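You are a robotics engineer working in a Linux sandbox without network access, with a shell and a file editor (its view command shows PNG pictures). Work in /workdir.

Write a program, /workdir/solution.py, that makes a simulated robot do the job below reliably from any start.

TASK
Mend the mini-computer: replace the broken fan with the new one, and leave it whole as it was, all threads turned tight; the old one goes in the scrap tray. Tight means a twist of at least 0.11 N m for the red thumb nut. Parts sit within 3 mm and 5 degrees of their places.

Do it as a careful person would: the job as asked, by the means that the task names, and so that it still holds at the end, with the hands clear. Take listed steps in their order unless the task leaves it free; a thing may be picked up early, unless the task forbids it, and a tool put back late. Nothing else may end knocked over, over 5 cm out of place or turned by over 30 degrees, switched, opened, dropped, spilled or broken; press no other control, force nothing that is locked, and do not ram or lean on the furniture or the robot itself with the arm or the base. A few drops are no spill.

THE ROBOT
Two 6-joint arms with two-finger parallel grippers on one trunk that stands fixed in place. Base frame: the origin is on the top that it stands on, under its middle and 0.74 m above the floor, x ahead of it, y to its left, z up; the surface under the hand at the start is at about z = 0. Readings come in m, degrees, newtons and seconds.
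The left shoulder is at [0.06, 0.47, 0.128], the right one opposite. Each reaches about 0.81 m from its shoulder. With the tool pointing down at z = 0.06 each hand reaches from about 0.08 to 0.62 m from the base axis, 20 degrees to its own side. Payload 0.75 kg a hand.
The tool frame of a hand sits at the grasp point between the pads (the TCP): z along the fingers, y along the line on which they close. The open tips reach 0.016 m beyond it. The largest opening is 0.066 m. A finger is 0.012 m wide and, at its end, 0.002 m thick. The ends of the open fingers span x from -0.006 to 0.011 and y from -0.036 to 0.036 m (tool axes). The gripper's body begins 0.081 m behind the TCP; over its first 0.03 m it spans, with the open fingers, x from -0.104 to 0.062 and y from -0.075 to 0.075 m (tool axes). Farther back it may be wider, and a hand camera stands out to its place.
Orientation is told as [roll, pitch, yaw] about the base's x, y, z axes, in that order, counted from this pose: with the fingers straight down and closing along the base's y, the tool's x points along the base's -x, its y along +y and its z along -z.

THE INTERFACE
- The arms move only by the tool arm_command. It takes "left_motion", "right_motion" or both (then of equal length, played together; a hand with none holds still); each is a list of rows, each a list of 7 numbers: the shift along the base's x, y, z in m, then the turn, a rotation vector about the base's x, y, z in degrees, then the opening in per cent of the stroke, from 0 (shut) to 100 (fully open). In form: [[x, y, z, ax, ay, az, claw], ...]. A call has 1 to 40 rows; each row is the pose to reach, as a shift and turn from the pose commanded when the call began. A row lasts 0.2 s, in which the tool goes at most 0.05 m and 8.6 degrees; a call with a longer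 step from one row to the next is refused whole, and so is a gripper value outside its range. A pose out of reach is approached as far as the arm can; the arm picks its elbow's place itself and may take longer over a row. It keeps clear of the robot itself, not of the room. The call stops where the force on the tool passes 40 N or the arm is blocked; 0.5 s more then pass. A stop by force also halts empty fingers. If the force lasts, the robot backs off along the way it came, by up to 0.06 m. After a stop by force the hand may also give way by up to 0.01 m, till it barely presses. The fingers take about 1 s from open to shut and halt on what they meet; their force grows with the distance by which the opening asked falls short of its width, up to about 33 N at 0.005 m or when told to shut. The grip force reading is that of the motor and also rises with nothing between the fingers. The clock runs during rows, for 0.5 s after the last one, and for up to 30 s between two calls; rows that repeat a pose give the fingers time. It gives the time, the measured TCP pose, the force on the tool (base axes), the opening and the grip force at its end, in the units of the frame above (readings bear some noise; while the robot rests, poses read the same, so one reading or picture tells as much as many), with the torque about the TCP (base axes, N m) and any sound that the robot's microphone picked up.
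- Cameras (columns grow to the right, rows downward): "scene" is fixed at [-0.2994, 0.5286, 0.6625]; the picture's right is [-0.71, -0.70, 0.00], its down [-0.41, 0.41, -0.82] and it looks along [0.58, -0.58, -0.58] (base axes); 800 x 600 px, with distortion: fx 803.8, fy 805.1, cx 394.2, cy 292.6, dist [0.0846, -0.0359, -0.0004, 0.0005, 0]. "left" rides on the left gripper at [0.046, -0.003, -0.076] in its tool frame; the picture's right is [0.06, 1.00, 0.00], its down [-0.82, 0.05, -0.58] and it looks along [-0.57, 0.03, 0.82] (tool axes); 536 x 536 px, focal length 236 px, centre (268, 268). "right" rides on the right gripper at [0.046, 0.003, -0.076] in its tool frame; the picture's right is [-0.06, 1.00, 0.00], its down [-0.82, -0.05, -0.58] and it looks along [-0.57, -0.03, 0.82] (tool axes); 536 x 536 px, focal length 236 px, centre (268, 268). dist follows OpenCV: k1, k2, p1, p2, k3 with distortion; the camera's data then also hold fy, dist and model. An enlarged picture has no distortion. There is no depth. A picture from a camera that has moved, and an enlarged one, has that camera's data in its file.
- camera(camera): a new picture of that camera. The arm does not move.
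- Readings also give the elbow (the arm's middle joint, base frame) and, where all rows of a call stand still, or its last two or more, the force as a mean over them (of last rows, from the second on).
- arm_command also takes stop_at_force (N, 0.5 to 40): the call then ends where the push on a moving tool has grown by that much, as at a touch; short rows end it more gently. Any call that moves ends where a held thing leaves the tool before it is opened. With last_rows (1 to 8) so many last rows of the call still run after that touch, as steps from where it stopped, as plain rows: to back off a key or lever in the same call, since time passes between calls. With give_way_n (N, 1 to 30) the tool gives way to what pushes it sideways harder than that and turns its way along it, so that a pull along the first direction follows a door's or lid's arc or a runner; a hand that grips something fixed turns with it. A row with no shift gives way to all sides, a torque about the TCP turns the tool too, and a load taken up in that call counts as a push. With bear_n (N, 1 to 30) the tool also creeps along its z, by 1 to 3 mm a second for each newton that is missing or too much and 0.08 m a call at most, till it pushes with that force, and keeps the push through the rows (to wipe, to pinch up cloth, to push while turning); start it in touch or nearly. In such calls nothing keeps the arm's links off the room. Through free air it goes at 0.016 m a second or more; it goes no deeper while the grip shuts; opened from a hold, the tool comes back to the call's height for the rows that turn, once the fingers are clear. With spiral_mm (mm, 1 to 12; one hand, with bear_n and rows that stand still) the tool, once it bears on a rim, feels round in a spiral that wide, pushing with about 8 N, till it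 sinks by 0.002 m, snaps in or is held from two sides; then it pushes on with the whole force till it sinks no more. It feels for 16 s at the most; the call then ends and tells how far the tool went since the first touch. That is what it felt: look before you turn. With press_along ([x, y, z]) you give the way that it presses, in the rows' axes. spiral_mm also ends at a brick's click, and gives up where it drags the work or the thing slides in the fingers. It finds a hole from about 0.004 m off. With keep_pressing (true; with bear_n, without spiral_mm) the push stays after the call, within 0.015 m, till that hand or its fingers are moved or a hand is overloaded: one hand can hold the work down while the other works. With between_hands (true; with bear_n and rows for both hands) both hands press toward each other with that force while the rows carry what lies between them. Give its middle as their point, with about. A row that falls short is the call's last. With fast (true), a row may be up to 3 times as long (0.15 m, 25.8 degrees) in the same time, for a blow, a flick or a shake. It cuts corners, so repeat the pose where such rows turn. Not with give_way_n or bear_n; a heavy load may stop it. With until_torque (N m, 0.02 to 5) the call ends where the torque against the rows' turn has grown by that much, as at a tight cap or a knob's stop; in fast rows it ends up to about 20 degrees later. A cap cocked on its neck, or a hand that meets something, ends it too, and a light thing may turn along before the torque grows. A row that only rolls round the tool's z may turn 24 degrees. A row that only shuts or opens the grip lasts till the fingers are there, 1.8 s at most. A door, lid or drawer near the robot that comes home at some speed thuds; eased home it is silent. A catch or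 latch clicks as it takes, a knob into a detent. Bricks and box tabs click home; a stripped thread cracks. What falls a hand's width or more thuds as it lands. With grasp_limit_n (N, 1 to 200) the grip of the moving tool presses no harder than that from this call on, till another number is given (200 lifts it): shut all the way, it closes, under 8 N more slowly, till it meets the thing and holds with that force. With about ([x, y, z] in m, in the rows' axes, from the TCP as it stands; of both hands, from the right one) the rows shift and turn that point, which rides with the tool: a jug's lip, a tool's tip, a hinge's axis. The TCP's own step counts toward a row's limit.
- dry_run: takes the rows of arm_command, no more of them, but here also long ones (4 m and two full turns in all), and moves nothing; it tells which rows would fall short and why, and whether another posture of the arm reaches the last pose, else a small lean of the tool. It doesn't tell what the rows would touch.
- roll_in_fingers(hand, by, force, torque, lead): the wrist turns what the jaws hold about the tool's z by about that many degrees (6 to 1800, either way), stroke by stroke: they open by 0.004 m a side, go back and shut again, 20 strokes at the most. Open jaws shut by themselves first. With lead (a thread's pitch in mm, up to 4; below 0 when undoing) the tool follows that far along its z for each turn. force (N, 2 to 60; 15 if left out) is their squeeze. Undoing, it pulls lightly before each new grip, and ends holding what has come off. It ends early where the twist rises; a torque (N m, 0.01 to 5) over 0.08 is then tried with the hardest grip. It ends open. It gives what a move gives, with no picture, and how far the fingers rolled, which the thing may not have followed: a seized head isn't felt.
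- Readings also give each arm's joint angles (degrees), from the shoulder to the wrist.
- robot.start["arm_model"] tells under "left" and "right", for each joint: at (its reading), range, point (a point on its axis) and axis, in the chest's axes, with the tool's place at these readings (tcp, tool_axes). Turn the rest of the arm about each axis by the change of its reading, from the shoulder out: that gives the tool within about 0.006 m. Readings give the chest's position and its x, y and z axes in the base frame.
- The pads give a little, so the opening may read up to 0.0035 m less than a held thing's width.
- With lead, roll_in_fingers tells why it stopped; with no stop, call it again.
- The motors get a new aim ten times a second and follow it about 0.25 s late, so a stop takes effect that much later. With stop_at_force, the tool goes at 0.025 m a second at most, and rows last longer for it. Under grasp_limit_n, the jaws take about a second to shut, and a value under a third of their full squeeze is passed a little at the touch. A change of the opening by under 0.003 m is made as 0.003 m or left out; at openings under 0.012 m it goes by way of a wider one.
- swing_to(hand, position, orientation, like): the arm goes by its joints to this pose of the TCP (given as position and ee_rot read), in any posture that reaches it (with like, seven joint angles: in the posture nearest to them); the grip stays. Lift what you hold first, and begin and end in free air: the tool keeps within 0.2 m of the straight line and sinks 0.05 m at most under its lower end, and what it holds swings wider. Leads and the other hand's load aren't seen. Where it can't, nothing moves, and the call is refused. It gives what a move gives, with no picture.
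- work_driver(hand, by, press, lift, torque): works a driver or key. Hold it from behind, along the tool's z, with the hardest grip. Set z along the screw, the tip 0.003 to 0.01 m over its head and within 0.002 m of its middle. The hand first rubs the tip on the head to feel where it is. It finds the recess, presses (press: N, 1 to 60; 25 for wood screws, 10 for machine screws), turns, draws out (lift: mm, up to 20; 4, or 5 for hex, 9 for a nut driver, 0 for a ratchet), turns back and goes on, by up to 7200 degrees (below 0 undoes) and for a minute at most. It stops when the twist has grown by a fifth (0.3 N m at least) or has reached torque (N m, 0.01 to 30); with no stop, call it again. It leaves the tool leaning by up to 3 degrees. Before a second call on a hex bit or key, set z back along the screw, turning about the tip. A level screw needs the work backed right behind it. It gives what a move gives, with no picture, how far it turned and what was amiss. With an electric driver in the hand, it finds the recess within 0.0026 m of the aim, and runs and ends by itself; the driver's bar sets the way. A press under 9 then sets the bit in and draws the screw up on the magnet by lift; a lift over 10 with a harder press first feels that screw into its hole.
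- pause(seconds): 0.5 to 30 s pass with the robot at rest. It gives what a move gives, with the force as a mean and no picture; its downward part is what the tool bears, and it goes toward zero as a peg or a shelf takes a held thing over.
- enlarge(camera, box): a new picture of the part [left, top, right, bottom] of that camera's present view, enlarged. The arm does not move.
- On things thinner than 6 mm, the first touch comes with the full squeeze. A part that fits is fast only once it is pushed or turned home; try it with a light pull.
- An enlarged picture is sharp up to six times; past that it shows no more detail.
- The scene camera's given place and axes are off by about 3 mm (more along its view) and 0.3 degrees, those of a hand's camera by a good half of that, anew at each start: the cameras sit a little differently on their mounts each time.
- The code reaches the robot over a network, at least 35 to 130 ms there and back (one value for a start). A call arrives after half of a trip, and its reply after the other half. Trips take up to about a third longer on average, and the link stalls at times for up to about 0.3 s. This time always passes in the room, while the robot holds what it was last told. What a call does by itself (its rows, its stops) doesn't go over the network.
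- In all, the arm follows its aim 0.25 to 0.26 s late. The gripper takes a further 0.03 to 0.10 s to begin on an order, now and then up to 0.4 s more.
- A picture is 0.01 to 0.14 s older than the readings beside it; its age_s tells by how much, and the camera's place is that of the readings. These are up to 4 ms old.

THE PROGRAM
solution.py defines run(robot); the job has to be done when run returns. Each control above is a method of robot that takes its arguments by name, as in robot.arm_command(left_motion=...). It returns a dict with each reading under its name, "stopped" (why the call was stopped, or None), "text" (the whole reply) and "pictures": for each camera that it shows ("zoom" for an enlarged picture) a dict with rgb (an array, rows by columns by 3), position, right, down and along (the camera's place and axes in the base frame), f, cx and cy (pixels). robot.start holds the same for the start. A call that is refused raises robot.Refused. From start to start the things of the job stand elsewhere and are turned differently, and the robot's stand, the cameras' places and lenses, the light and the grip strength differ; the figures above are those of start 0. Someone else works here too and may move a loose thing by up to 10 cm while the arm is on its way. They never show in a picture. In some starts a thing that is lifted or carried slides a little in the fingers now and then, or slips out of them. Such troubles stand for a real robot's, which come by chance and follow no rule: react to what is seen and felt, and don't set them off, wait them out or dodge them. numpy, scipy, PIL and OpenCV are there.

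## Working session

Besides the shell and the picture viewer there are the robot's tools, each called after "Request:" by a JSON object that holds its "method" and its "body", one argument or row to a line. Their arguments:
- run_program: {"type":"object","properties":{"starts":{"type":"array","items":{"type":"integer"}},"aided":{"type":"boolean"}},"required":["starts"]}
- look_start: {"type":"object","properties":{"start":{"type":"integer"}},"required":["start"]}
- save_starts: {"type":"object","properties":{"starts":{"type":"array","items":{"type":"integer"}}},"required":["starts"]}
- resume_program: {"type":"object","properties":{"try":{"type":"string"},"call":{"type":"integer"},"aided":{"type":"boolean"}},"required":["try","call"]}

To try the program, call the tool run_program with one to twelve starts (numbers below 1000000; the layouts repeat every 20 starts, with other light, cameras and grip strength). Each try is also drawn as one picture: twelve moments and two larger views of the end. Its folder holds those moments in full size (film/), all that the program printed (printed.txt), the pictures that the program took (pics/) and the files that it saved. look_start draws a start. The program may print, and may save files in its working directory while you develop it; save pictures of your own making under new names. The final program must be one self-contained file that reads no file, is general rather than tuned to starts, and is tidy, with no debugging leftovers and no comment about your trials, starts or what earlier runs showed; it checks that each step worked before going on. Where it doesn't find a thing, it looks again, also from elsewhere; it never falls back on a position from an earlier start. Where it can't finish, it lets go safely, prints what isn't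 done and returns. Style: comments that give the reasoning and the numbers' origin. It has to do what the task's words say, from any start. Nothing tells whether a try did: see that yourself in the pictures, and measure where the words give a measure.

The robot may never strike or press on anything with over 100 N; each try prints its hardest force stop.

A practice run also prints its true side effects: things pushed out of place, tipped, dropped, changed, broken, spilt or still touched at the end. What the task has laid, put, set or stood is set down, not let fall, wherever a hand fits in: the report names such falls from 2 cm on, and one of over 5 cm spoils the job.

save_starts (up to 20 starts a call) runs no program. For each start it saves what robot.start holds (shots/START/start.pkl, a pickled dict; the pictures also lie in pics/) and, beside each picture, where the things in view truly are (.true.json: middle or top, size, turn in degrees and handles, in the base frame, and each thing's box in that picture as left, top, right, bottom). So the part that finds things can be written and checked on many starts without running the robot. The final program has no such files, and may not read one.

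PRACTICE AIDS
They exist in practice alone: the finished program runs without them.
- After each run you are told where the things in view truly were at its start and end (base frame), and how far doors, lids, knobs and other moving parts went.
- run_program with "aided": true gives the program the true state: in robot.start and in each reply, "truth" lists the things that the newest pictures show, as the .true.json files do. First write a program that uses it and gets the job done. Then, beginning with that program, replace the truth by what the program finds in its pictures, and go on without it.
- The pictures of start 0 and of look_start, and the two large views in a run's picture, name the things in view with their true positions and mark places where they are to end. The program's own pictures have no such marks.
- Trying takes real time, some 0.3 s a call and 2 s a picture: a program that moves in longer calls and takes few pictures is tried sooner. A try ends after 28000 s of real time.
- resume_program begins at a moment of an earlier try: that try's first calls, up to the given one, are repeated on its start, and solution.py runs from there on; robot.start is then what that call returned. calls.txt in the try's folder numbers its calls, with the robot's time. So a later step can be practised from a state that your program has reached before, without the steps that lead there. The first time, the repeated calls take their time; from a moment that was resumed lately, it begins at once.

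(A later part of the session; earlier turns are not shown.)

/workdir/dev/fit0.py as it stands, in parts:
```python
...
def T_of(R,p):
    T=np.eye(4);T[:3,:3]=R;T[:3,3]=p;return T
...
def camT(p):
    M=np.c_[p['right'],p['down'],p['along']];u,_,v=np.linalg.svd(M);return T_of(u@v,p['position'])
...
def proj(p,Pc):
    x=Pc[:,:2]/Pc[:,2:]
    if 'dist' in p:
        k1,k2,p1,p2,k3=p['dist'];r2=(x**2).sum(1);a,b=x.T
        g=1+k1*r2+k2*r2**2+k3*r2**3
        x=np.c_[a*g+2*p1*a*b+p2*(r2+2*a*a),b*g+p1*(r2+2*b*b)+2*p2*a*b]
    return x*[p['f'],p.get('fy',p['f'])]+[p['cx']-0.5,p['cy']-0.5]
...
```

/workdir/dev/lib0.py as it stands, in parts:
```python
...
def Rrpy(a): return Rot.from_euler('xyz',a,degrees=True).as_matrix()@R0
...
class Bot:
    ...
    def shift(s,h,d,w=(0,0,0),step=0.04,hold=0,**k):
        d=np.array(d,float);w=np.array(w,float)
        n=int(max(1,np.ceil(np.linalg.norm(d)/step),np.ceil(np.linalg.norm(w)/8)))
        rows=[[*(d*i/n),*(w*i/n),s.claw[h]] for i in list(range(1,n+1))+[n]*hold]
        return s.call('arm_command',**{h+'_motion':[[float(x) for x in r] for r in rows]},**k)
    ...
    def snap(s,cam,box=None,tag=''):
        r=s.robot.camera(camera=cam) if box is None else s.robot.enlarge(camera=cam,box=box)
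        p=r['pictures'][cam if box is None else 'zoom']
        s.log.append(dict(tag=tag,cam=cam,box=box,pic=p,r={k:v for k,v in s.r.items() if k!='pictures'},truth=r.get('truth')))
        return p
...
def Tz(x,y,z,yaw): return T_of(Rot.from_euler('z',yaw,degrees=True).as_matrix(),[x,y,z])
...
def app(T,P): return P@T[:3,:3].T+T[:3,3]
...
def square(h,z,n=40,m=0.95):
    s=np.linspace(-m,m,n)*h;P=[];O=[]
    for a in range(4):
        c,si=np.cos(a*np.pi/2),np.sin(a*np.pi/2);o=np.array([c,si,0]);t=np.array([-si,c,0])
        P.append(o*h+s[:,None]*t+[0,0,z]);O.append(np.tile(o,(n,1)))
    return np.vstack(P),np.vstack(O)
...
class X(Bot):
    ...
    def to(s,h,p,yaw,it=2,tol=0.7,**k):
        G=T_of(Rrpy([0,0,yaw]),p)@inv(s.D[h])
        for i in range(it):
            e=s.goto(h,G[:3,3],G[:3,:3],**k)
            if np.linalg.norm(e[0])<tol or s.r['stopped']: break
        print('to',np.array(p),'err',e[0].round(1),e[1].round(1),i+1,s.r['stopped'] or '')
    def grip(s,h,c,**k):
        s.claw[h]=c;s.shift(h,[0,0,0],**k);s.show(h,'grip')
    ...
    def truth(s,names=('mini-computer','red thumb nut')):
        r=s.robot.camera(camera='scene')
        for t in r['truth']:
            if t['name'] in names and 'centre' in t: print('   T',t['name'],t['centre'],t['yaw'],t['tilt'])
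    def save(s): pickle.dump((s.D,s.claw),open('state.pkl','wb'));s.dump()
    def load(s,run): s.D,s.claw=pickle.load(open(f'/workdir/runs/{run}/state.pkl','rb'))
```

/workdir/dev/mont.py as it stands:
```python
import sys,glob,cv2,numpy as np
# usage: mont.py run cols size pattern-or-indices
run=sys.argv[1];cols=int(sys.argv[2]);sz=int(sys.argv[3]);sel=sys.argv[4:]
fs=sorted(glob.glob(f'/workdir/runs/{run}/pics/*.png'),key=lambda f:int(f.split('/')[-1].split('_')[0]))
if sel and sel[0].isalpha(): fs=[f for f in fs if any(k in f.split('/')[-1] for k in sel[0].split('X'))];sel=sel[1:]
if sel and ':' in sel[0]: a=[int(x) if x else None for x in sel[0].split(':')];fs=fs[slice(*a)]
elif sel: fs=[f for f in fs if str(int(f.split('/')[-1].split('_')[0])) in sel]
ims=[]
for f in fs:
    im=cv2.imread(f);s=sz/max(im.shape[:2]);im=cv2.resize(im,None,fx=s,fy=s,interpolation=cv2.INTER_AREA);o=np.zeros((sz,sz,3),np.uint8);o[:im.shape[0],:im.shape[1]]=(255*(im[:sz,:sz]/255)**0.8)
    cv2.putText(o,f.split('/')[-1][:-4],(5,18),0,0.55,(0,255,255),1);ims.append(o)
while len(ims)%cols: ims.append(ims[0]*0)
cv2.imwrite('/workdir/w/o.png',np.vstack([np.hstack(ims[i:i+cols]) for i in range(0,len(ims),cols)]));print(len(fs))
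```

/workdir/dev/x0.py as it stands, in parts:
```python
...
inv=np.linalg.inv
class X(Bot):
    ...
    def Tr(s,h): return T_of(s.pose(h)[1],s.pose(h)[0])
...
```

Request:
{"method": "resume_program", "body": {
  "try": "008_start0",
  "call": 197,
  "aided": true
}}

```text
start 0: the program ran to its end; ended at 654 s after 24 calls; force stops 0; side effects: mini fan old is still touched; picture: runs/010_start0/film.png
truly, at the start (base frame, m): mini-computer middle [0.187, 0.07, 0.027], turned -62.0 degrees; air duct middle [0.187, 0.07, 0.041], turned -62.0 degrees; computer lid middle [0.187, 0.07, 0.051], turned -62.0 degrees; new fan middle [0.384, 0.017, 0.006], turned 65.0 degrees; red thumb nut middle [0.109, 0.094, 0.052], turned -62.0 degrees; red thumb nut middle [0.265, 0.045, 0.052], turned -62.0 degrees; broken fan middle [0.187, 0.07, 0.03], turned -62.0 degrees; scrap tray top [0.27, -0.114, 0.004], turned 88.0 degrees; hard drive middle [0.355, -0.234, 0.058], turned -90.0 degrees; scrap tray middle [0.27, -0.114, 0.013], turned 88.0 degrees; hard drive middle [0.355, -0.278, 0.058], turned -90.0 degrees; server fan middle [0.455, -0.253, 0.048], turned -90.0 degrees; hard drive middle [0.355, -0.322, 0.058], turned -90.0 degrees; controller card middle [0.261, -0.3, 0.037], turned -90.0 degrees; repair leaflet middle [0.59, 0.056, 0.133], turned -92.0 degrees; drive holder middle [0.367, -0.3, 0.012], turned -90.0 degrees
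truly, at the end (base frame, m): mini-computer middle [0.188, 0.079, 0.027], turned -63.0 degrees; air duct middle [0.231, 0.251, 0.009], turned -62.0 degrees; computer lid middle [0.41, 0.259, 0.009], turned -64.0 degrees; new fan middle [0.384, 0.017, 0.006], turned 65.0 degrees; red thumb nut middle [0.301, 0.299, 0.007], turned 161.0 degrees; broken fan middle [0.187, 0.083, 0.044], turned -63.0 degrees; scrap tray top [0.27, -0.114, 0.004], turned 88.0 degrees; hard drive middle [0.355, -0.366, 0.058], turned -90.0 degrees; scrap tray middle [0.27, -0.114, 0.013], turned 88.0 degrees; hard drive middle [0.355, -0.322, 0.058], turned -90.0 degrees; hard drive middle [0.355, -0.278, 0.058], turned -90.0 degrees; dust screen middle [0.455, -0.347, 0.056], turned -90.0 degrees; controller card middle [0.261, -0.3, 0.037], turned -90.0 degrees; hard drive middle [0.355, -0.234, 0.058], turned -90.0 degrees; server frame middle [0.38, -0.505, 0.068], turned -90.0 degrees; drive holder middle [0.367, -0.3, 0.012], turned -90.0 degrees
ni-computer [0.188, 0.079, 0.027] -63.0 0
   T air duct [0.231, 0.251, 0.009] -62.0 0
   T broken fan [0.188, 0.079, 0.03] -63.0 0
to [0.188 0.079 0.06 ] err [ 0.8 -1.5  2.4] [-0.2 -0.2  0.1] 2 
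to [0.188 0.079 0.048] err [-0.1  0.1 -0.2] [-0.1 -0.1 -0.1] 2 
grip 644.2 [0.186, 0.0778, 0.0463] [-0.1, 0.3, 25.1] F [-0.8, 2.5, 6.6] T [0.22, -0.08, 0.01] w 0.0488 33.4 q [72.1, 18.3, 0.0, 101.3, 0.4, 60.3, 96.9] None
up 645.5 [0.186, 0.0778, 0.0463] [0.0, 0.3, 25.1] F [0.7, 0.3, -1.3] T [-0.14, -0.2, 0.0] w 0.0488 32.9 q [72.1, 18.3, 0.0, 101.3, 0.4, 60.3, 96.9] None
    ['stops so far: 1, the hardest at 42 N']
   T mini-computer [0.188, 0.079, 0.027] -63.0 0
   T broken fan [0.188, 0.079, 0.03] -63.0 0
up 646.9 [0.1857, 0.0781, 0.0478] [0.2, 0.3, 25.0] F [0.3, -1.0, -1.6] T [-0.16, -0.05, 0.03] w 0.0488 33.1 q [72.0, 18.2, 0.0, 101.1, 0.4, 60.8, 96.8] None
    ['heard: pop', 'stops so far: 1, the hardest at 42 N']
   T mini-computer [0.188, 0.079, 0.027] -63.0 0
   T broken fan [0.188, 0.08, 0.031] -63.0 0
up 648.3 [0.1859, 0.0781, 0.0487] [0.3, 0.3, 25.0] F [0.3, -2.1, -3.4] T [-0.27, -0.05, -0.03] w 0.0488 32.9 q [72.0, 18.2, 0.0, 100.9, 0.4, 61.1, 96.8] None
    ['stops so far: 1, the hardest at 42 N']
   T mini-computer [0.188, 0.079, 0.027] -63.0 0
   T broken fan [0.188, 0.08, 0.032] -63.0 0
up 649.7 [0.185, 0.0806, 0.0504] [1.0, 0.2, 25.1] F [0.6, -1.4, -2.3] T [-0.22, -0.02, 0.04] w 0.0488 32.3 q [72.0, 18.1, 0.0, 100.8, 0.4, 62.2, 96.9] None
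    ['stops so far: 1, the hardest at 42 N']
   T mini-computer [0.188, 0.079, 0.027] -63.0 0
   T broken fan [0.187, 0.082, 0.034] -63.0 1
up 651.0 [0.1845, 0.0816, 0.053] [1.2, 0.2, 25.1] F [0.6, -0.8, -4.2] T [-0.15, -0.02, 0.01] w 0.0488 33.3 q [72.0, 17.7, 0.0, 100.7, 0.4, 62.7, 96.9] None
    ['stops so far: 1, the hardest at 42 N']
   T mini-computer [0.188, 0.079, 0.027] -63.0 0
   T broken fan [0.186, 0.083, 0.037] -63.0 1
up 652.4 [0.1847, 0.082, 0.0566] [1.3, 0.2, 25.1] F [-0.5, -1.1, -4.1] T [-0.17, -0.06, 0.03] w 0.0488 32.8 q [72.0, 17.5, 0.0, 100.4, 0.4, 63.4, 96.9] None
    ['stops so far: 1, the hardest at 42 N']
   T mini-computer [0.188, 0.079, 0.027] -63.0 0
   T broken fan [0.186, 0.084, 0.04] -63.0 1
up 653.8 [0.1848, 0.0813, 0.0601] [1.3, 0.2, 25.1] F [-0.6, 0.0, -4.5] T [-0.17, -0.06, -0.03] w 0.0488 32.9 q [72.0, 17.3, 0.0, 99.9, 0.4, 64.1, 96.9] None
    ['stops so far: 1, the hardest at 42 N']
   T mini-computer [0.188, 0.079, 0.027] -63.0 0
   T broken fan [0.187, 0.083, 0.044] -63.0 1
```

```bash
cd /workdir; tail -2 runs/010_start0/calls.txt; python3 dev/mont.py 010_start0 4 400 zoomXleft -4:
```

```text
220 654.0 s enlarge
221 654.2 s enlarge
4
```

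View /workdir/w/o.png

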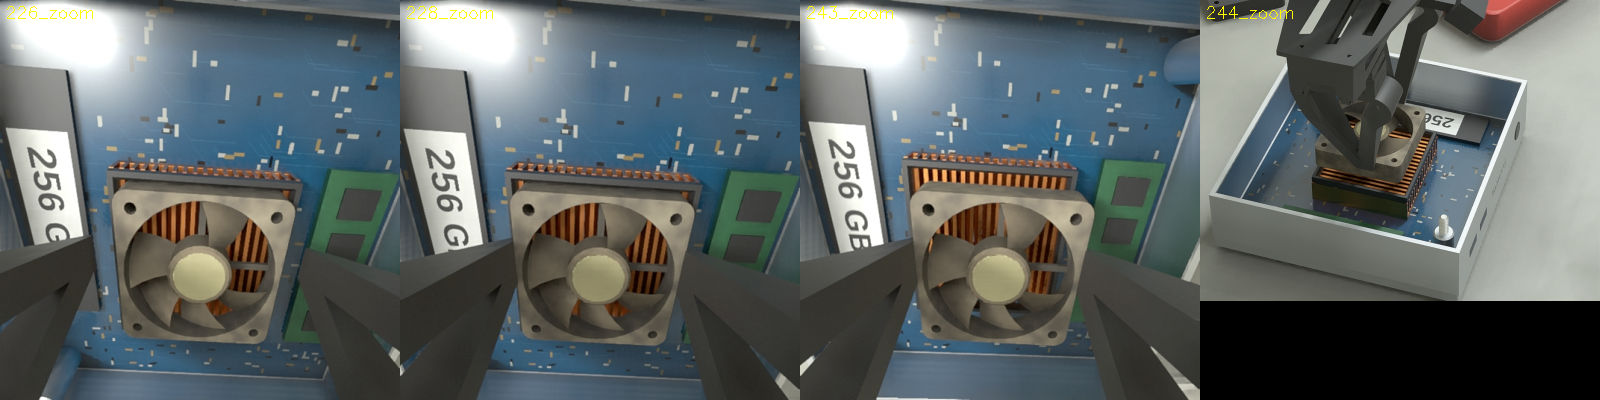

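```bash
cd /workdir; cp dev/lib0.py solution.py; cat >> solution.py <<'E'
def run(robot):
    b=X(robot);h='left';b.load('010_start0');b.claw[h]=0;Z=[168,100,368,300];Z2=[118,30,418,330]
    W=Tz(0.188,0.079,0,-63);c=W[:3,3];N=('mini-computer','broken fan','air duct','new fan')
    b.shift(h,[0,0,0.04]);b.to(h,[0.13,0.24,0.10],27,it=1);b.to(h,[0.13,0.24,0.035],27,it=1)
    b.shift(h,[0,0,-0.03],step=0.002,stop_at_force=5);b.grip(h,100);b.shift(h,[0,0,0.04]);b.snap(h,Z,tag='oldtable');b.snap(h,tag='oldtable');b.shift(h,[0,0,0.06]);b.truth(N)
    for d,y in (([0,0,0.12],27),([0,0,0.075],27),([0.04,0,0.075],72),([0.0,0.0,0.075],-63)):
        b.to(h,c+d,y,it=1);b.snap(h,tag='empty');b.snap(h,[168,70,368,270],tag='empty')
    b.snap('scene',[330,375,410,435])
    n=app(W,np.array([[.058,.058,0]]))[0]
    b.to(h,n+[0,0,0.08],0,it=1);b.snap(h,[223,160,313,250],tag='stud');b.snap(h,tag='stud')
    b.to(h,[0.384,0.017,0.09],0,it=1);b.snap(h,tag='new');b.to(h,[0.384,0.017,0.045],-25,it=2);b.snap(h,tag='new');b.snap(h,[188,120,348,280],tag='new')
    b.shift(h,[0,0,0.06]);b.to(h,[0.231,0.251,0.1],27,it=1);b.to(h,[0.231,0.251,0.05],27,it=1);b.snap(h,tag='duct');b.snap(h,[188,120,348,280],tag='duct')
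    b.to(h,[0.29,0.251,0.05],27,it=1);b.snap(h,tag='duct');b.shift(h,[0,0,0.06])
    b.save()
E
```

```text
(no output)
```

Request:
{"method": "resume_program", "body": {
  "try": "010_start0",
  "call": 221,
  "aided": true
}}

```text
start 0: the program ran to its end; ended at 686 s after 40 calls; force stops 0; side effects: none; picture: runs/011_start0/film.png
truly, at the start (base frame, m): mini-computer middle [0.187, 0.07, 0.027], turned -62.0 degrees; air duct middle [0.187, 0.07, 0.041], turned -62.0 degrees; computer lid middle [0.187, 0.07, 0.051], turned -62.0 degrees; new fan middle [0.384, 0.017, 0.006], turned 65.0 degrees; red thumb nut middle [0.109, 0.094, 0.052], turned -62.0 degrees; red thumb nut middle [0.265, 0.045, 0.052], turned -62.0 degrees; broken fan middle [0.187, 0.07, 0.03], turned -62.0 degrees; scrap tray top [0.27, -0.114, 0.004], turned 88.0 degrees; hard drive middle [0.355, -0.234, 0.058], turned -90.0 degrees; scrap tray middle [0.27, -0.114, 0.013], turned 88.0 degrees; hard drive middle [0.355, -0.278, 0.058], turned -90.0 degrees; server fan middle [0.455, -0.253, 0.048], turned -90.0 degrees; hard drive middle [0.355, -0.322, 0.058], turned -90.0 degrees; controller card middle [0.261, -0.3, 0.037], turned -90.0 degrees; repair leaflet middle [0.59, 0.056, 0.133], turned -92.0 degrees; drive holder middle [0.367, -0.3, 0.012], turned -90.0 degrees
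truly, at the end (base frame, m): mini-computer middle [0.188, 0.079, 0.027], turned -63.0 degrees; air duct middle [0.231, 0.251, 0.009], turned -62.0 degrees; computer lid middle [0.41, 0.259, 0.009], turned -64.0 degrees; new fan middle [0.384, 0.017, 0.006], turned 65.0 degrees; red thumb nut middle [0.297, 0.351, 0.007], turned 157.0 degrees; red thumb nut middle [0.301, 0.299, 0.007], turned 161.0 degrees; broken fan middle [0.128, 0.242, 0.006], turned -63.0 degrees; scrap tray top [0.27, -0.114, 0.004], turned 88.0 degrees; hard drive middle [0.355, -0.366, 0.058], turned -90.0 degrees; hard drive middle [0.355, -0.322, 0.058], turned -90.0 degrees; hard drive middle [0.355, -0.278, 0.058], turned -90.0 degrees; dust screen middle [0.455, -0.347, 0.056], turned -90.0 degrees; controller card middle [0.261, -0.3, 0.037], turned -90.0 degrees; hard drive middle [0.355, -0.234, 0.058], turned -90.0 degrees; server frame middle [0.38, -0.505, 0.068], turned -90.0 degrees; drive holder middle [0.367, -0.3, 0.012], turned -90.0 degrees
to [0.13 0.24 0.1 ] err [ -1.6   3.5 -14.1] [ 1.   0.4 -0.3] 1 
to [0.13  0.24  0.035] err [ 1.1 -0.9 -4.3] [ 0.8  0.4 -0. ] 1 
grip 661.1 [0.1268, 0.2406, 0.0226] [-0.7, 0.2, 24.9] F [0.4, 0.6, -0.5] T [-0.15, 0.0, 0.04] w 0.0657 0.1 q [73.7, -6.9, 0.0, 141.6, 0.2, 44.7, 98.4] None
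   T mini-computer [0.188, 0.079, 0.027] -63.0 0
   T air duct [0.231, 0.251, 0.009] -62.0 0
   T new fan [0.384, 0.017, 0.006] 65.0 0
   T broken fan [0.128, 0.242, 0.006] -63.0 0
to [0.188 0.079 0.12 ] err [ 0.8  0.8 -5.4] [ 0.5 -0.2  0.5] 1 
to [0.188 0.079 0.075] err [-0.8  2.2 -4.1] [ 0.4  0.2 -0. ] 1 
to [0.228 0.079 0.075] err [ 0.6 -2.5  4.7] [-0.6  0.1  0.1] 1 
to [0.188 0.079 0.075] err [-2.2  1.5  8.7] [-1.8 -1.4 -1. ] 1 
to [0.266  0.0537 0.08  ] err [ 3.4 -1.1 -6.8] [-0.6  1.   1. ] 1 
to [0.384 0.017 0.09 ] err [-1.3 -0.4  1.4] [-0.2  0.1 -0.6] 1 
to [0.384 0.017 0.045] err [1.5 0.5 2.7] [ 0.1 -0.4  0.1] 2 
to [0.231 0.251 0.1  ] err [ -3.1   2.2 -17.1] [-0.8  1.6  0.6] 1 
to [0.231 0.251 0.05 ] err [ 0.1 -0.8 -5.5] [ 0.4  0.7 -0.3] 1 
to [0.29  0.251 0.05 ] err [ 4.1 -1.   3.4] [ 0.2 -0.2 -0.2] 1
```

```bash
cd /workdir; tail -2 runs/011_start0/calls.txt; python3 dev/mont.py 011_start0 3 536 zoom -9:
```

```text
260 685.0 s camera
261 686.1 s arm_command
9
```

View /workdir/w/o.png

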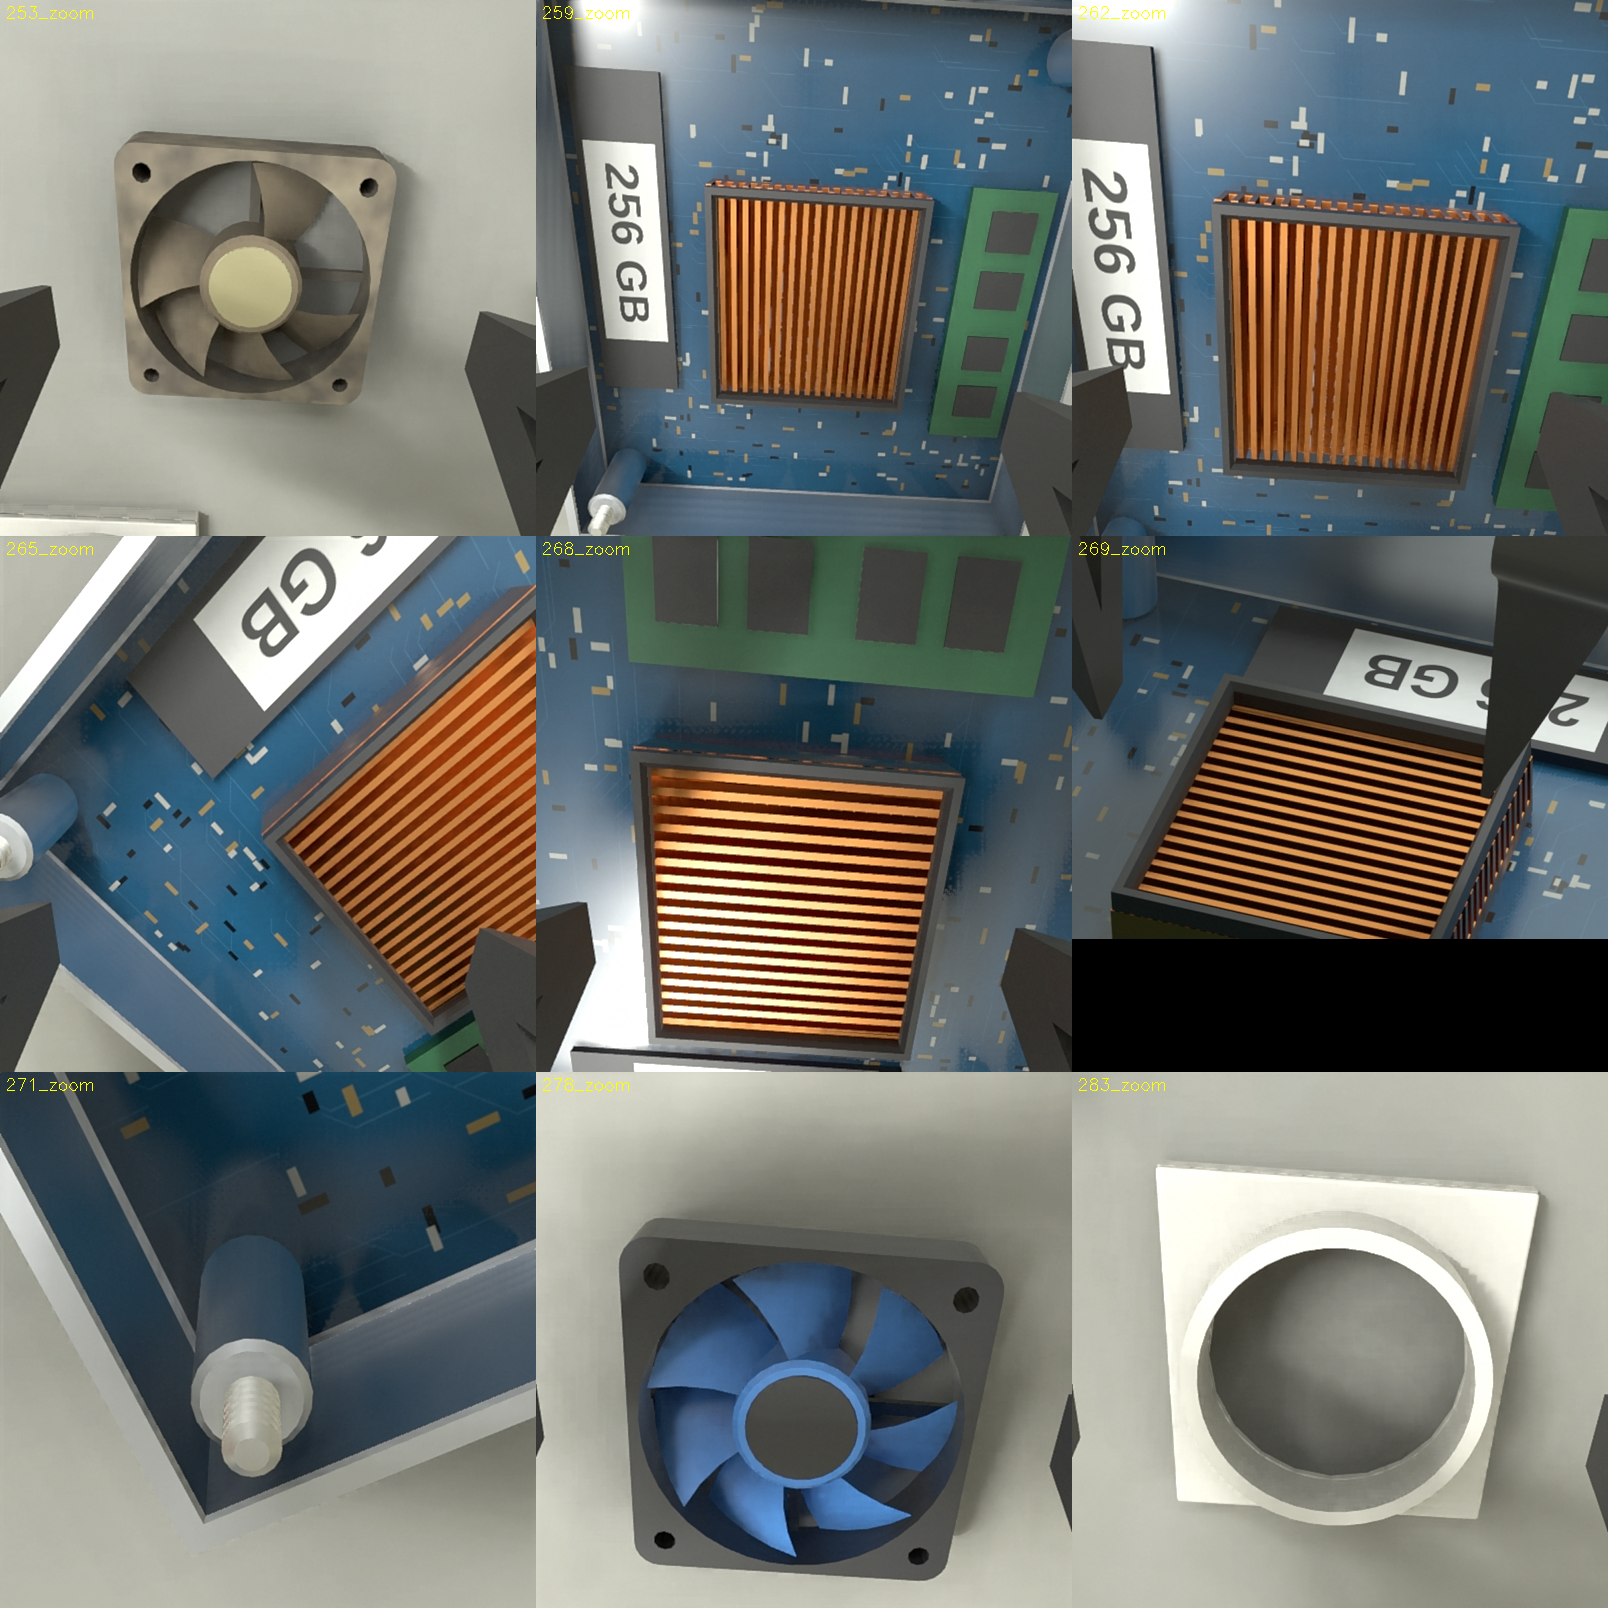

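```bash
cd /workdir; cat > w/d.py <<'E'
import sys;sys.path.insert(0,'dev')
from fit0 import *;from base0 import *
# orthographic views in the part's frame, to read off dimensions
L=pickle.load(open('runs/011_start0/log.pkl','rb'));D,_=pickle.load(open('runs/011_start0/state.pkl','rb'));D=D['left']
def ortho(l,W,z,half,n=760,c=(0,0)):
    p=l['pic'];Tr=T_of(Rrpy(l['r']['left_ee_rot']),l['r']['left_position']);M=np.linalg.inv(Tr)@camT(p)
    X=np.linalg.inv(Tr@D@M)@W
    g=(np.arange(n)+.5)/n*2*half-half;P=np.stack([*np.meshgrid(g+c[0],-g+c[1]),np.full((n,n),z)],-1).reshape(-1,3)
    u=proj(p,app(X,P)).reshape(n,n,2).astype(np.float32)
    im=cv2.remap(p['rgb'][:,:,::-1],u[...,0],u[...,1],cv2.INTER_CUBIC)
    for k in range(-int(half*1000),int(half*1000)+1):
        if k%5==0:
            x=int((k/1000+half)/(2*half)*n)
            for y in (n//2,): cv2.line(im,(x,y-6),(x,y+6),(0,0,255),1);cv2.line(im,(y-6,x),(y+6,x),(0,0,255),1)
    return im
print([(i,l['tag'],l['box']) for i,l in enumerate(L)])
C=Tz(0.188,0.079,0,-63)
ims=[ortho(L[2],C,0.042,0.08),ortho(L[5],C,0.027,0.032),ortho(L[15],Tz(0.384,0.017,0,65),0.012,0.032),ortho(L[17],Tz(0.231,0.251,0,-62),0.017,0.032)]
cv2.imwrite('w/o.png',np.vstack([np.hstack(ims[:2]),np.hstack(ims[2:])]))
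E
python3 w/d.py
```

```text
[(0, 'oldtable', [168, 100, 368, 300]), (1, 'oldtable', None), (2, 'empty', None), (3, 'empty', [168, 70, 368, 270]), (4, 'empty', None), (5, 'empty', [168, 70, 368, 270]), (6, 'empty', None), (7, 'empty', [168, 70, 368, 270]), (8, 'empty', None), (9, 'empty', [168, 70, 368, 270]), (10, '', [330, 375, 410, 435]), (11, 'stud', [223, 160, 313, 250]), (12, 'stud', None), (13, 'new', None), (14, 'new', None), (15, 'new', [188, 120, 348, 280]), (16, 'duct', None), (17, 'duct', [188, 120, 348, 280]), (18, 'duct', None)]
```

View /workdir/w/o.png

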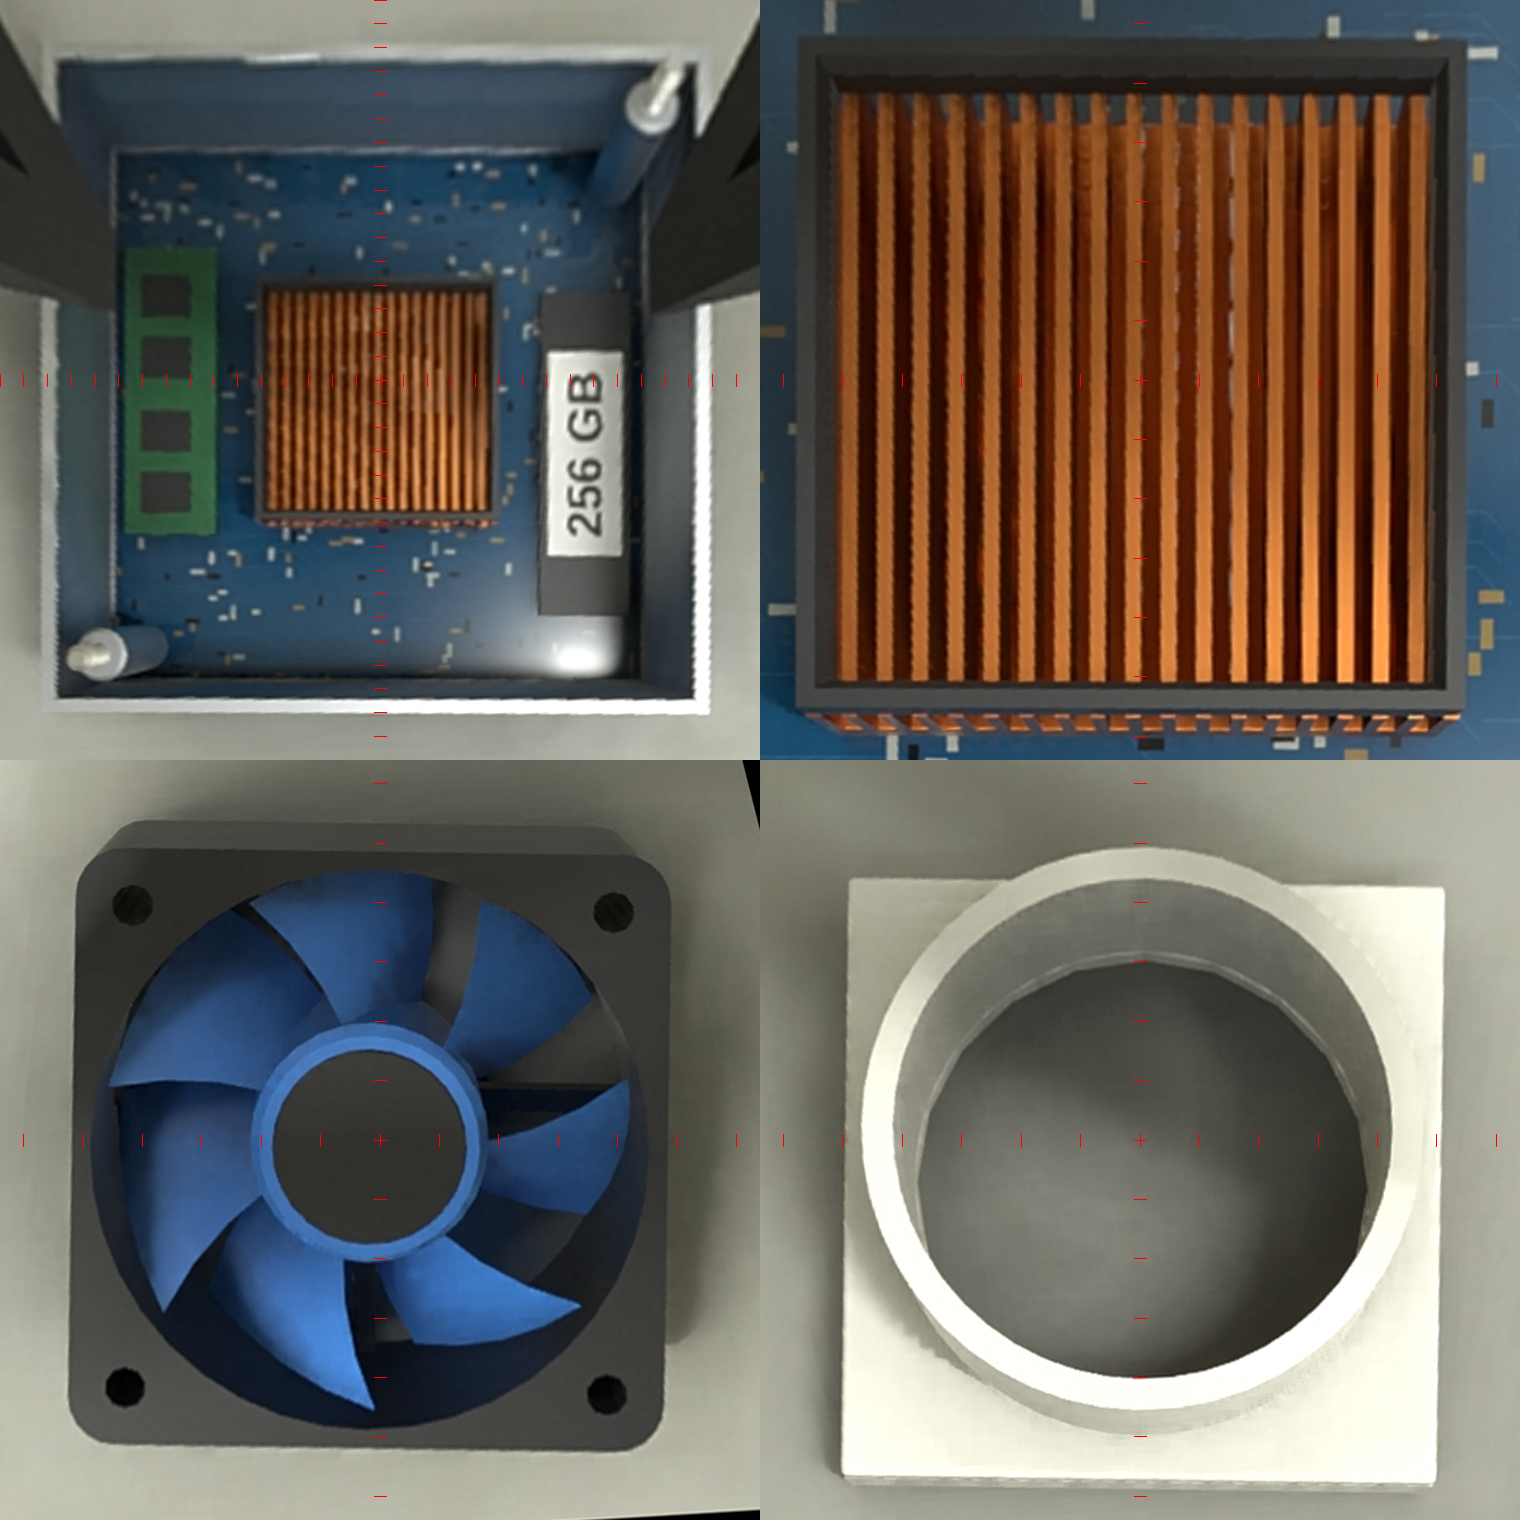

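```bash
mkdir -p /workdir/src; cd /workdir; cat > src/10_geo.py <<'E'
import cv2
import numpy as np
from numpy.linalg import inv, norm
from scipy.spatial.transform import Rotation

MM = 0.001
UP = np.array([0.0, 0.0, 1.0])


# ---------------------------------------------------------------- poses (4 x 4; m and degrees)

def pose(position=(0, 0, 0), turn=(0, 0, 0)):
    """The pose with this position and this rotation vector."""
    T = np.eye(4)
    T[:3, :3] = Rotation.from_rotvec(np.array(turn, float), degrees=True).as_matrix()
    T[:3, 3] = position
    return T


def from_axes(axes, position):
    """The pose nearest to three rounded axes."""
    u, _, v = np.linalg.svd(np.array(axes, float).T)
    T = pose(position)
    T[:3, :3] = u @ v
    return T


def flat(x, y, z, yaw):
    return pose((x, y, z), (0, 0, yaw))


def spun(yaw):
    return flat(0, 0, 0, yaw)


def raised(T, dz):
    return pose((0, 0, dz)) @ T


def apply(T, points):
    return np.asarray(points) @ T[:3, :3].T + T[:3, 3]


def turn_of(R):
    return Rotation.from_matrix(R[:3, :3]).as_rotvec(degrees=True)


def gap(A, B):
    """The shift and the turn, in base axes, that take pose A to pose B."""
    return np.r_[B[:3, 3] - A[:3, 3], turn_of(B[:3, :3] @ A[:3, :3].T)]


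def moved(T, step):
    """The inverse of gap: T after that shift, and that turn about its own origin."""
    out = pose(T[:3, 3] + step[:3], step[3:])
    out[:3, :3] = out[:3, :3] @ T[:3, :3]
    return out


def yaw_of(T):
    return np.degrees(np.arctan2(T[1, 0] - T[0, 1], T[0, 0] + T[1, 1]))


def tilt_of(T):
    return np.degrees(np.arccos(np.clip(T[2, 2], -1, 1)))


def levelled(T, z):
    return flat(T[0, 3], T[1, 3], z, yaw_of(T))


def wrap(angle, period=360.0):
    return (angle + period / 2) % period - period / 2


def apart(A, B):
    return norm(A[:2, 3] - B[:2, 3])


# The tool's axes with the fingers straight down and no yaw.
FINGERS_DOWN = np.diag([-1.0, 1.0, -1.0, 1.0])

E
cat > src/20_vision.py <<'E'

# ---------------------------------------------------------------- fitting shapes to pictures

# How the logarithms of red, green and blue change on crossing an edge outward. Logarithms make
# an edge's strength independent of the light and of the camera's colour cast.
LIGHTER = np.array([1, 1, 1]) / 3
REDDER = np.array([1.0, -0.5, -0.5])
BLUER = np.array([-1.0, 0.0, 1.0])
WARMER = np.array([1.0, 0.0, 0.0])
ANY = np.zeros(3)


class Edges:
    """Points along the edges of a shape, in its own frame.

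    out points across the edge, tone says how the colour changes that way, and drop is the height
    of the wall under the edge: where that wall faces the camera, its foot is the outline."""

    def __init__(self, point, out, tone, drop=0.0, along=None):
        self.point, self.out = np.array(point, float), np.array(out, float)
        self.tone = np.broadcast_to(tone, self.point.shape)
        self.drop = np.broadcast_to(drop, len(self.point))
        self.along = np.cross(UP, self.out) if along is None else np.array(along, float)

    def __add__(self, other):
        return Edges(*(np.concatenate([getattr(self, k), getattr(other, k)])
                       for k in ("point", "out", "tone", "drop", "along")))

    def every(self, n):
        return Edges(self.point[::n], self.out[::n], self.tone[::n], self.drop[::n], self.along[::n])

    def seen_from(self, eye):
        facing = ((eye - self.point) * self.out).sum(1) > 0
        return self.point - (facing * self.drop)[:, None] * UP


def rectangle(half, z, tone, drop=0.0, corner=1.5, n=30):
    """The four sides of a rectangle (mm), without its corners."""
    point, out = [], []
    for o in np.array([[1, 0, 0], [0, 1, 0], [-1, 0, 0], [0, -1, 0]]):
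        reach, length = np.broadcast_to(half, 2)[::1 if o[0] else -1]
        s = np.linspace(-1, 1, n)[:, None] * (length - corner)
        point += list(o * reach + s * np.cross(UP, o) + z * UP)
        out += [o] * n
    return Edges(np.array(point) * MM, out, tone, drop * MM)


def circle(radius, z, tone, drop=0.0, at=(0, 0), n=48):
    a = (np.arange(n) + 0.5) * 2 * np.pi / n
    out = np.c_[np.cos(a), np.sin(a), 0 * a]
    return Edges((out * radius + [*at, z]) * MM, out, tone, drop * MM)


class View:
    """A picture with its camera's pose; hidden marks the pixels that the robot itself covers."""

    def __init__(self, picture, camera_pose=None):
        self.data = picture
        self.pose = self.told_pose(picture) if camera_pose is None else camera_pose
        self.log = np.log(picture["rgb"].astype(np.float32) + 12)
        self.size = np.array(self.log.shape[1::-1])
        self.hidden = np.zeros(self.log.shape[:2], np.uint8)
        self.focal = np.array([picture["f"], picture.get("fy", picture["f"])])
        self.centre = np.array([picture["cx"], picture["cy"]]) - 0.5

    @staticmethod
    def told_pose(picture):
        return from_axes([picture[k] for k in ("right", "down", "along")], picture["position"])

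    def project(self, points):
        p = (points - self.pose[:3, 3]) @ self.pose[:3, :3]
        x = p[..., :2] / np.maximum(p[..., 2:], 0.004)
        if self.data.get("dist") is not None:
            k1, k2 = self.data["dist"][:2]
            r2 = np.minimum((x ** 2).sum(-1, keepdims=True), 1.0)
            x = x * (1 + k1 * r2 + k2 * r2 ** 2)
        return x * self.focal + self.centre

    def pixel_size(self, point):
        return norm(point - self.pose[:3, 3]) / self.focal[0]

    def hide(self, points, margin=2):
        """Mark the convex body with these corners as covering what lies behind it."""
        hull = cv2.convexHull(np.round(self.project(points)).astype(np.int32))
        cv2.fillConvexPoly(self.hidden, hull, 1)
        cv2.polylines(self.hidden, [hull], True, 1, 2 * margin + 1)

    def index(self, uv):
        """The flat index of the nearest pixels, and whether these show the room."""
        ij = np.round(uv).astype(int)
        inside = ((ij >= 2) & (ij < self.size - 2)).all(-1)
        k = np.where(inside, ij[..., 1] * self.size[0] + ij[..., 0], 0)
        return k, inside & (self.hidden.ravel()[k] == 0)

    def crossing(self, edges, T):
        """Where the edge points of a shape at T lie, with their directions across and along."""
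        points = edges.seen_from(apply(inv(T), self.pose[:3, 3]))
        uv = self.project(apply(T, points))
        along = self.project(apply(T, points + 1e-4 * edges.along)) - uv
        along /= norm(along, axis=1, keepdims=True) + 1e-12
        across = along[:, ::-1] * [1, -1]
        outward = self.project(apply(T, points + 1e-4 * edges.out)) - uv
        return points, uv, across * np.sign((outward * across).sum(1))[:, None], along


def strength(change, tone):
    """How strongly these colour changes go the expected way."""
    return np.where(tone.any(-1), (change * tone).sum(-1), norm(change, axis=-1) / np.sqrt(3))


def search(view, edges, poses, shifts, blur):
    """Scores (0 to 1) of a shape at each of the poses, shifted by each of the shifts.

    blur (m) is how far off an edge may be and still count. What is hidden scores a little, so
    that a part half behind a finger is still found, but one wholly hidden is not."""
    sigma = max(0.8, blur / view.pixel_size(poses[0][:3, 3] + shifts.mean(0)))
    smooth = cv2.GaussianBlur(view.log, (0, 0), sigma)
    dv, du = (g.reshape(-1, 3) * 2.5 * sigma for g in np.gradient(smooth, axis=(0, 1)))
    scores = []
    for T in poses:
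        points, _, across, _ = view.crossing(edges, pose(shifts.mean(0)) @ T)
        k, seen = view.index(view.project(apply(T, points) + shifts[:, None]))
        s = strength(du[k] * across[:, :1] + dv[k] * across[:, 1:], edges.tone)
        s = np.maximum(s / (abs(s) + 0.2), -0.3)
        scores.append(np.where(seen, s, 0.12).mean(1))
    return np.array(scores)


class Fit:
    """A shape's pose, the share of its visible edge points that lie on edges in the picture,
    the share that is visible, and the pose's covariance (shift and turn in base axes)."""

    def __init__(self, T, match, shown, spread):
        self.pose, self.match, self.shown, self.spread = T, match, shown, spread


def refine(view, edges, T, reach, doubt):
    """Pull a shape at about T onto the edges in the picture.

    reach (m) is how far to look for them at first; doubt holds the six standard deviations of T
    (m, degrees), which keep what the picture can't tell where it was."""
    image = cv2.GaussianBlur(view.log, (0, 0), 0.7)
    prior, start = np.diag(1 / np.square(doubt)), T
    unit = np.array([1e-5] * 3 + [1e-2] * 3)
    span = float(np.clip(reach / view.pixel_size(T[:3, 3]), 3, 40))
    for span in [span * 0.55 ** i for i in range(8) if span * 0.55 ** i > 2.6] + [2.5, 2.0]:
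        points, uv, across, along = view.crossing(edges, T)
        steps = np.arange(-np.ceil(span) - 1.5, np.ceil(span) + 1.6, 0.5)
        line = uv[:, None] + steps[:, None] * across[:, None]
        profile = np.mean([cv2.remap(image, (line + k * along[:, None]).astype(np.float32), None,
                                     cv2.INTER_LINEAR, borderMode=cv2.BORDER_REPLICATE)
                           for k in (-1.5, 0, 1.5)], axis=0)
        s = strength(profile[:, 4:] - profile[:, :-4], edges.tone[:, None])
        steps = steps[2:-2]
        peak = (s[:, 1:-1] >= s[:, :-2]) & (s[:, 1:-1] >= s[:, 2:]) & (s[:, 1:-1] > 0.04)
        rank = peak * np.sqrt(abs(s[:, 1:-1])) * np.exp(-0.5 * (steps[1:-1] / span) ** 2)
        row, i = np.arange(len(uv)), rank.argmax(1) + 1
        a, b, c = s[row, i - 1], s[row, i], s[row, i + 1]
        offset = steps[i] + 0.25 * (a - c) / np.minimum(a - 2 * b + c, -1e-6) * peak.any(1)
        found = uv + offset[:, None] * across
        seen = view.index(uv)[1]
        good = seen & view.index(found)[1] & peak.any(1)

        def miss(T):
            return ((view.project(apply(T, points)) - found) * across).sum(1)

        for k in range(5):
            r = miss(T)
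            J = np.array([miss(moved(T, d)) - r for d in np.diag(unit)]).T / unit
            scale = max(0.6, span * 0.6 ** (k + 1))
            w = good / (1 + (r / scale) ** 2) ** 2 / scale ** 2
            information = J.T @ (J * w[:, None]) + prior
            T = moved(T, -np.linalg.solve(information, J.T @ (w * r) + prior @ gap(start, T)))
    on_edge = good & (abs(miss(T)) < max(0.8, 0.25 * MM / view.pixel_size(T[:3, 3])))
    return Fit(T, on_edge.sum() / max(seen.sum(), 1), seen.mean(), inv(information))

E
cat > dev/util.py <<'E'
import glob,pickle,json,sys
def load_src(g,upto='99'):
    for f in sorted(glob.glob('/workdir/src/*.py')):
        if f.split('/')[-1][:2]<=upto: exec(compile(open(f).read(),f,'exec'),g)
    g['np'].set_printoptions(precision=2,suppress=True,linewidth=200)
def draw(g,view,items,scale=1):
    cv2,np=g['cv2'],g['np']
    im=view.data['rgb'][:,:,::-1].copy();im=(255*(im/255)**0.8).astype(np.uint8)
    im[view.hidden>0]=(im[view.hidden>0]*0.7+[60,0,0]).astype(np.uint8)
    im=cv2.resize(im,None,fx=scale,fy=scale,interpolation=cv2.INTER_CUBIC)
    for (E,T),col in zip(items,[(0,255,0),(255,0,255),(0,255,255),(255,255,0)]*5):
        for a in view.crossing(E,T)[1]:
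            if abs(a).max()<3000: cv2.circle(im,(int((a[0]+.5)*scale*16-8),int((a[1]+.5)*scale*16-8)),12,col,-1,cv2.LINE_AA,4)
    return im
def sheet(g,ims,cols,sz=None,path='/workdir/w/o.png'):
    cv2,np=g['cv2'],g['np']
    if sz: ims=[cv2.resize(i,(sz,int(sz*i.shape[0]/i.shape[1])),interpolation=cv2.INTER_AREA) for i in ims]
    H=max(i.shape[0] for i in ims);W=max(i.shape[1] for i in ims)
    ims=[np.pad(i,((0,H-i.shape[0]),(0,W-i.shape[1]),(0,0))) for i in ims]
    while len(ims)%cols: ims.append(ims[0]*0)
    cv2.imwrite(path,np.vstack([np.hstack(ims[i:i+cols]) for i in range(0,len(ims),cols)]))
E
cat > w/e.py <<'E'
import sys;sys.path.insert(0,'dev')
from util import *;load_src(globals())
L=pickle.load(open('runs/004_start13/log.pkl','rb'))
ls=[l for l in L if l['tag'].startswith('claw') and l['cam']=='left']
ims=[]
for l in (ls[4],ls[1]):
    im=l['pic']['rgb'][170:500,0:290,::-1];im=cv2.resize((255*(im/255)**0.55).astype(np.uint8),None,fx=2.7,fy=2.7,interpolation=cv2.INTER_CUBIC)
    for x in range(0,290,20): cv2.line(im,(int(x*2.7),0),(int(x*2.7),900),(0,0,255) if x%100==0 else (0,200,200),1) if x%100==0 else cv2.line(im,(int(x*2.7),0),(int(x*2.7),10),(0,0,255),1)
    ims.append(im)
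sheet(globals(),ims,2)
E
python3 w/e.py
```

```text
(no output)
```

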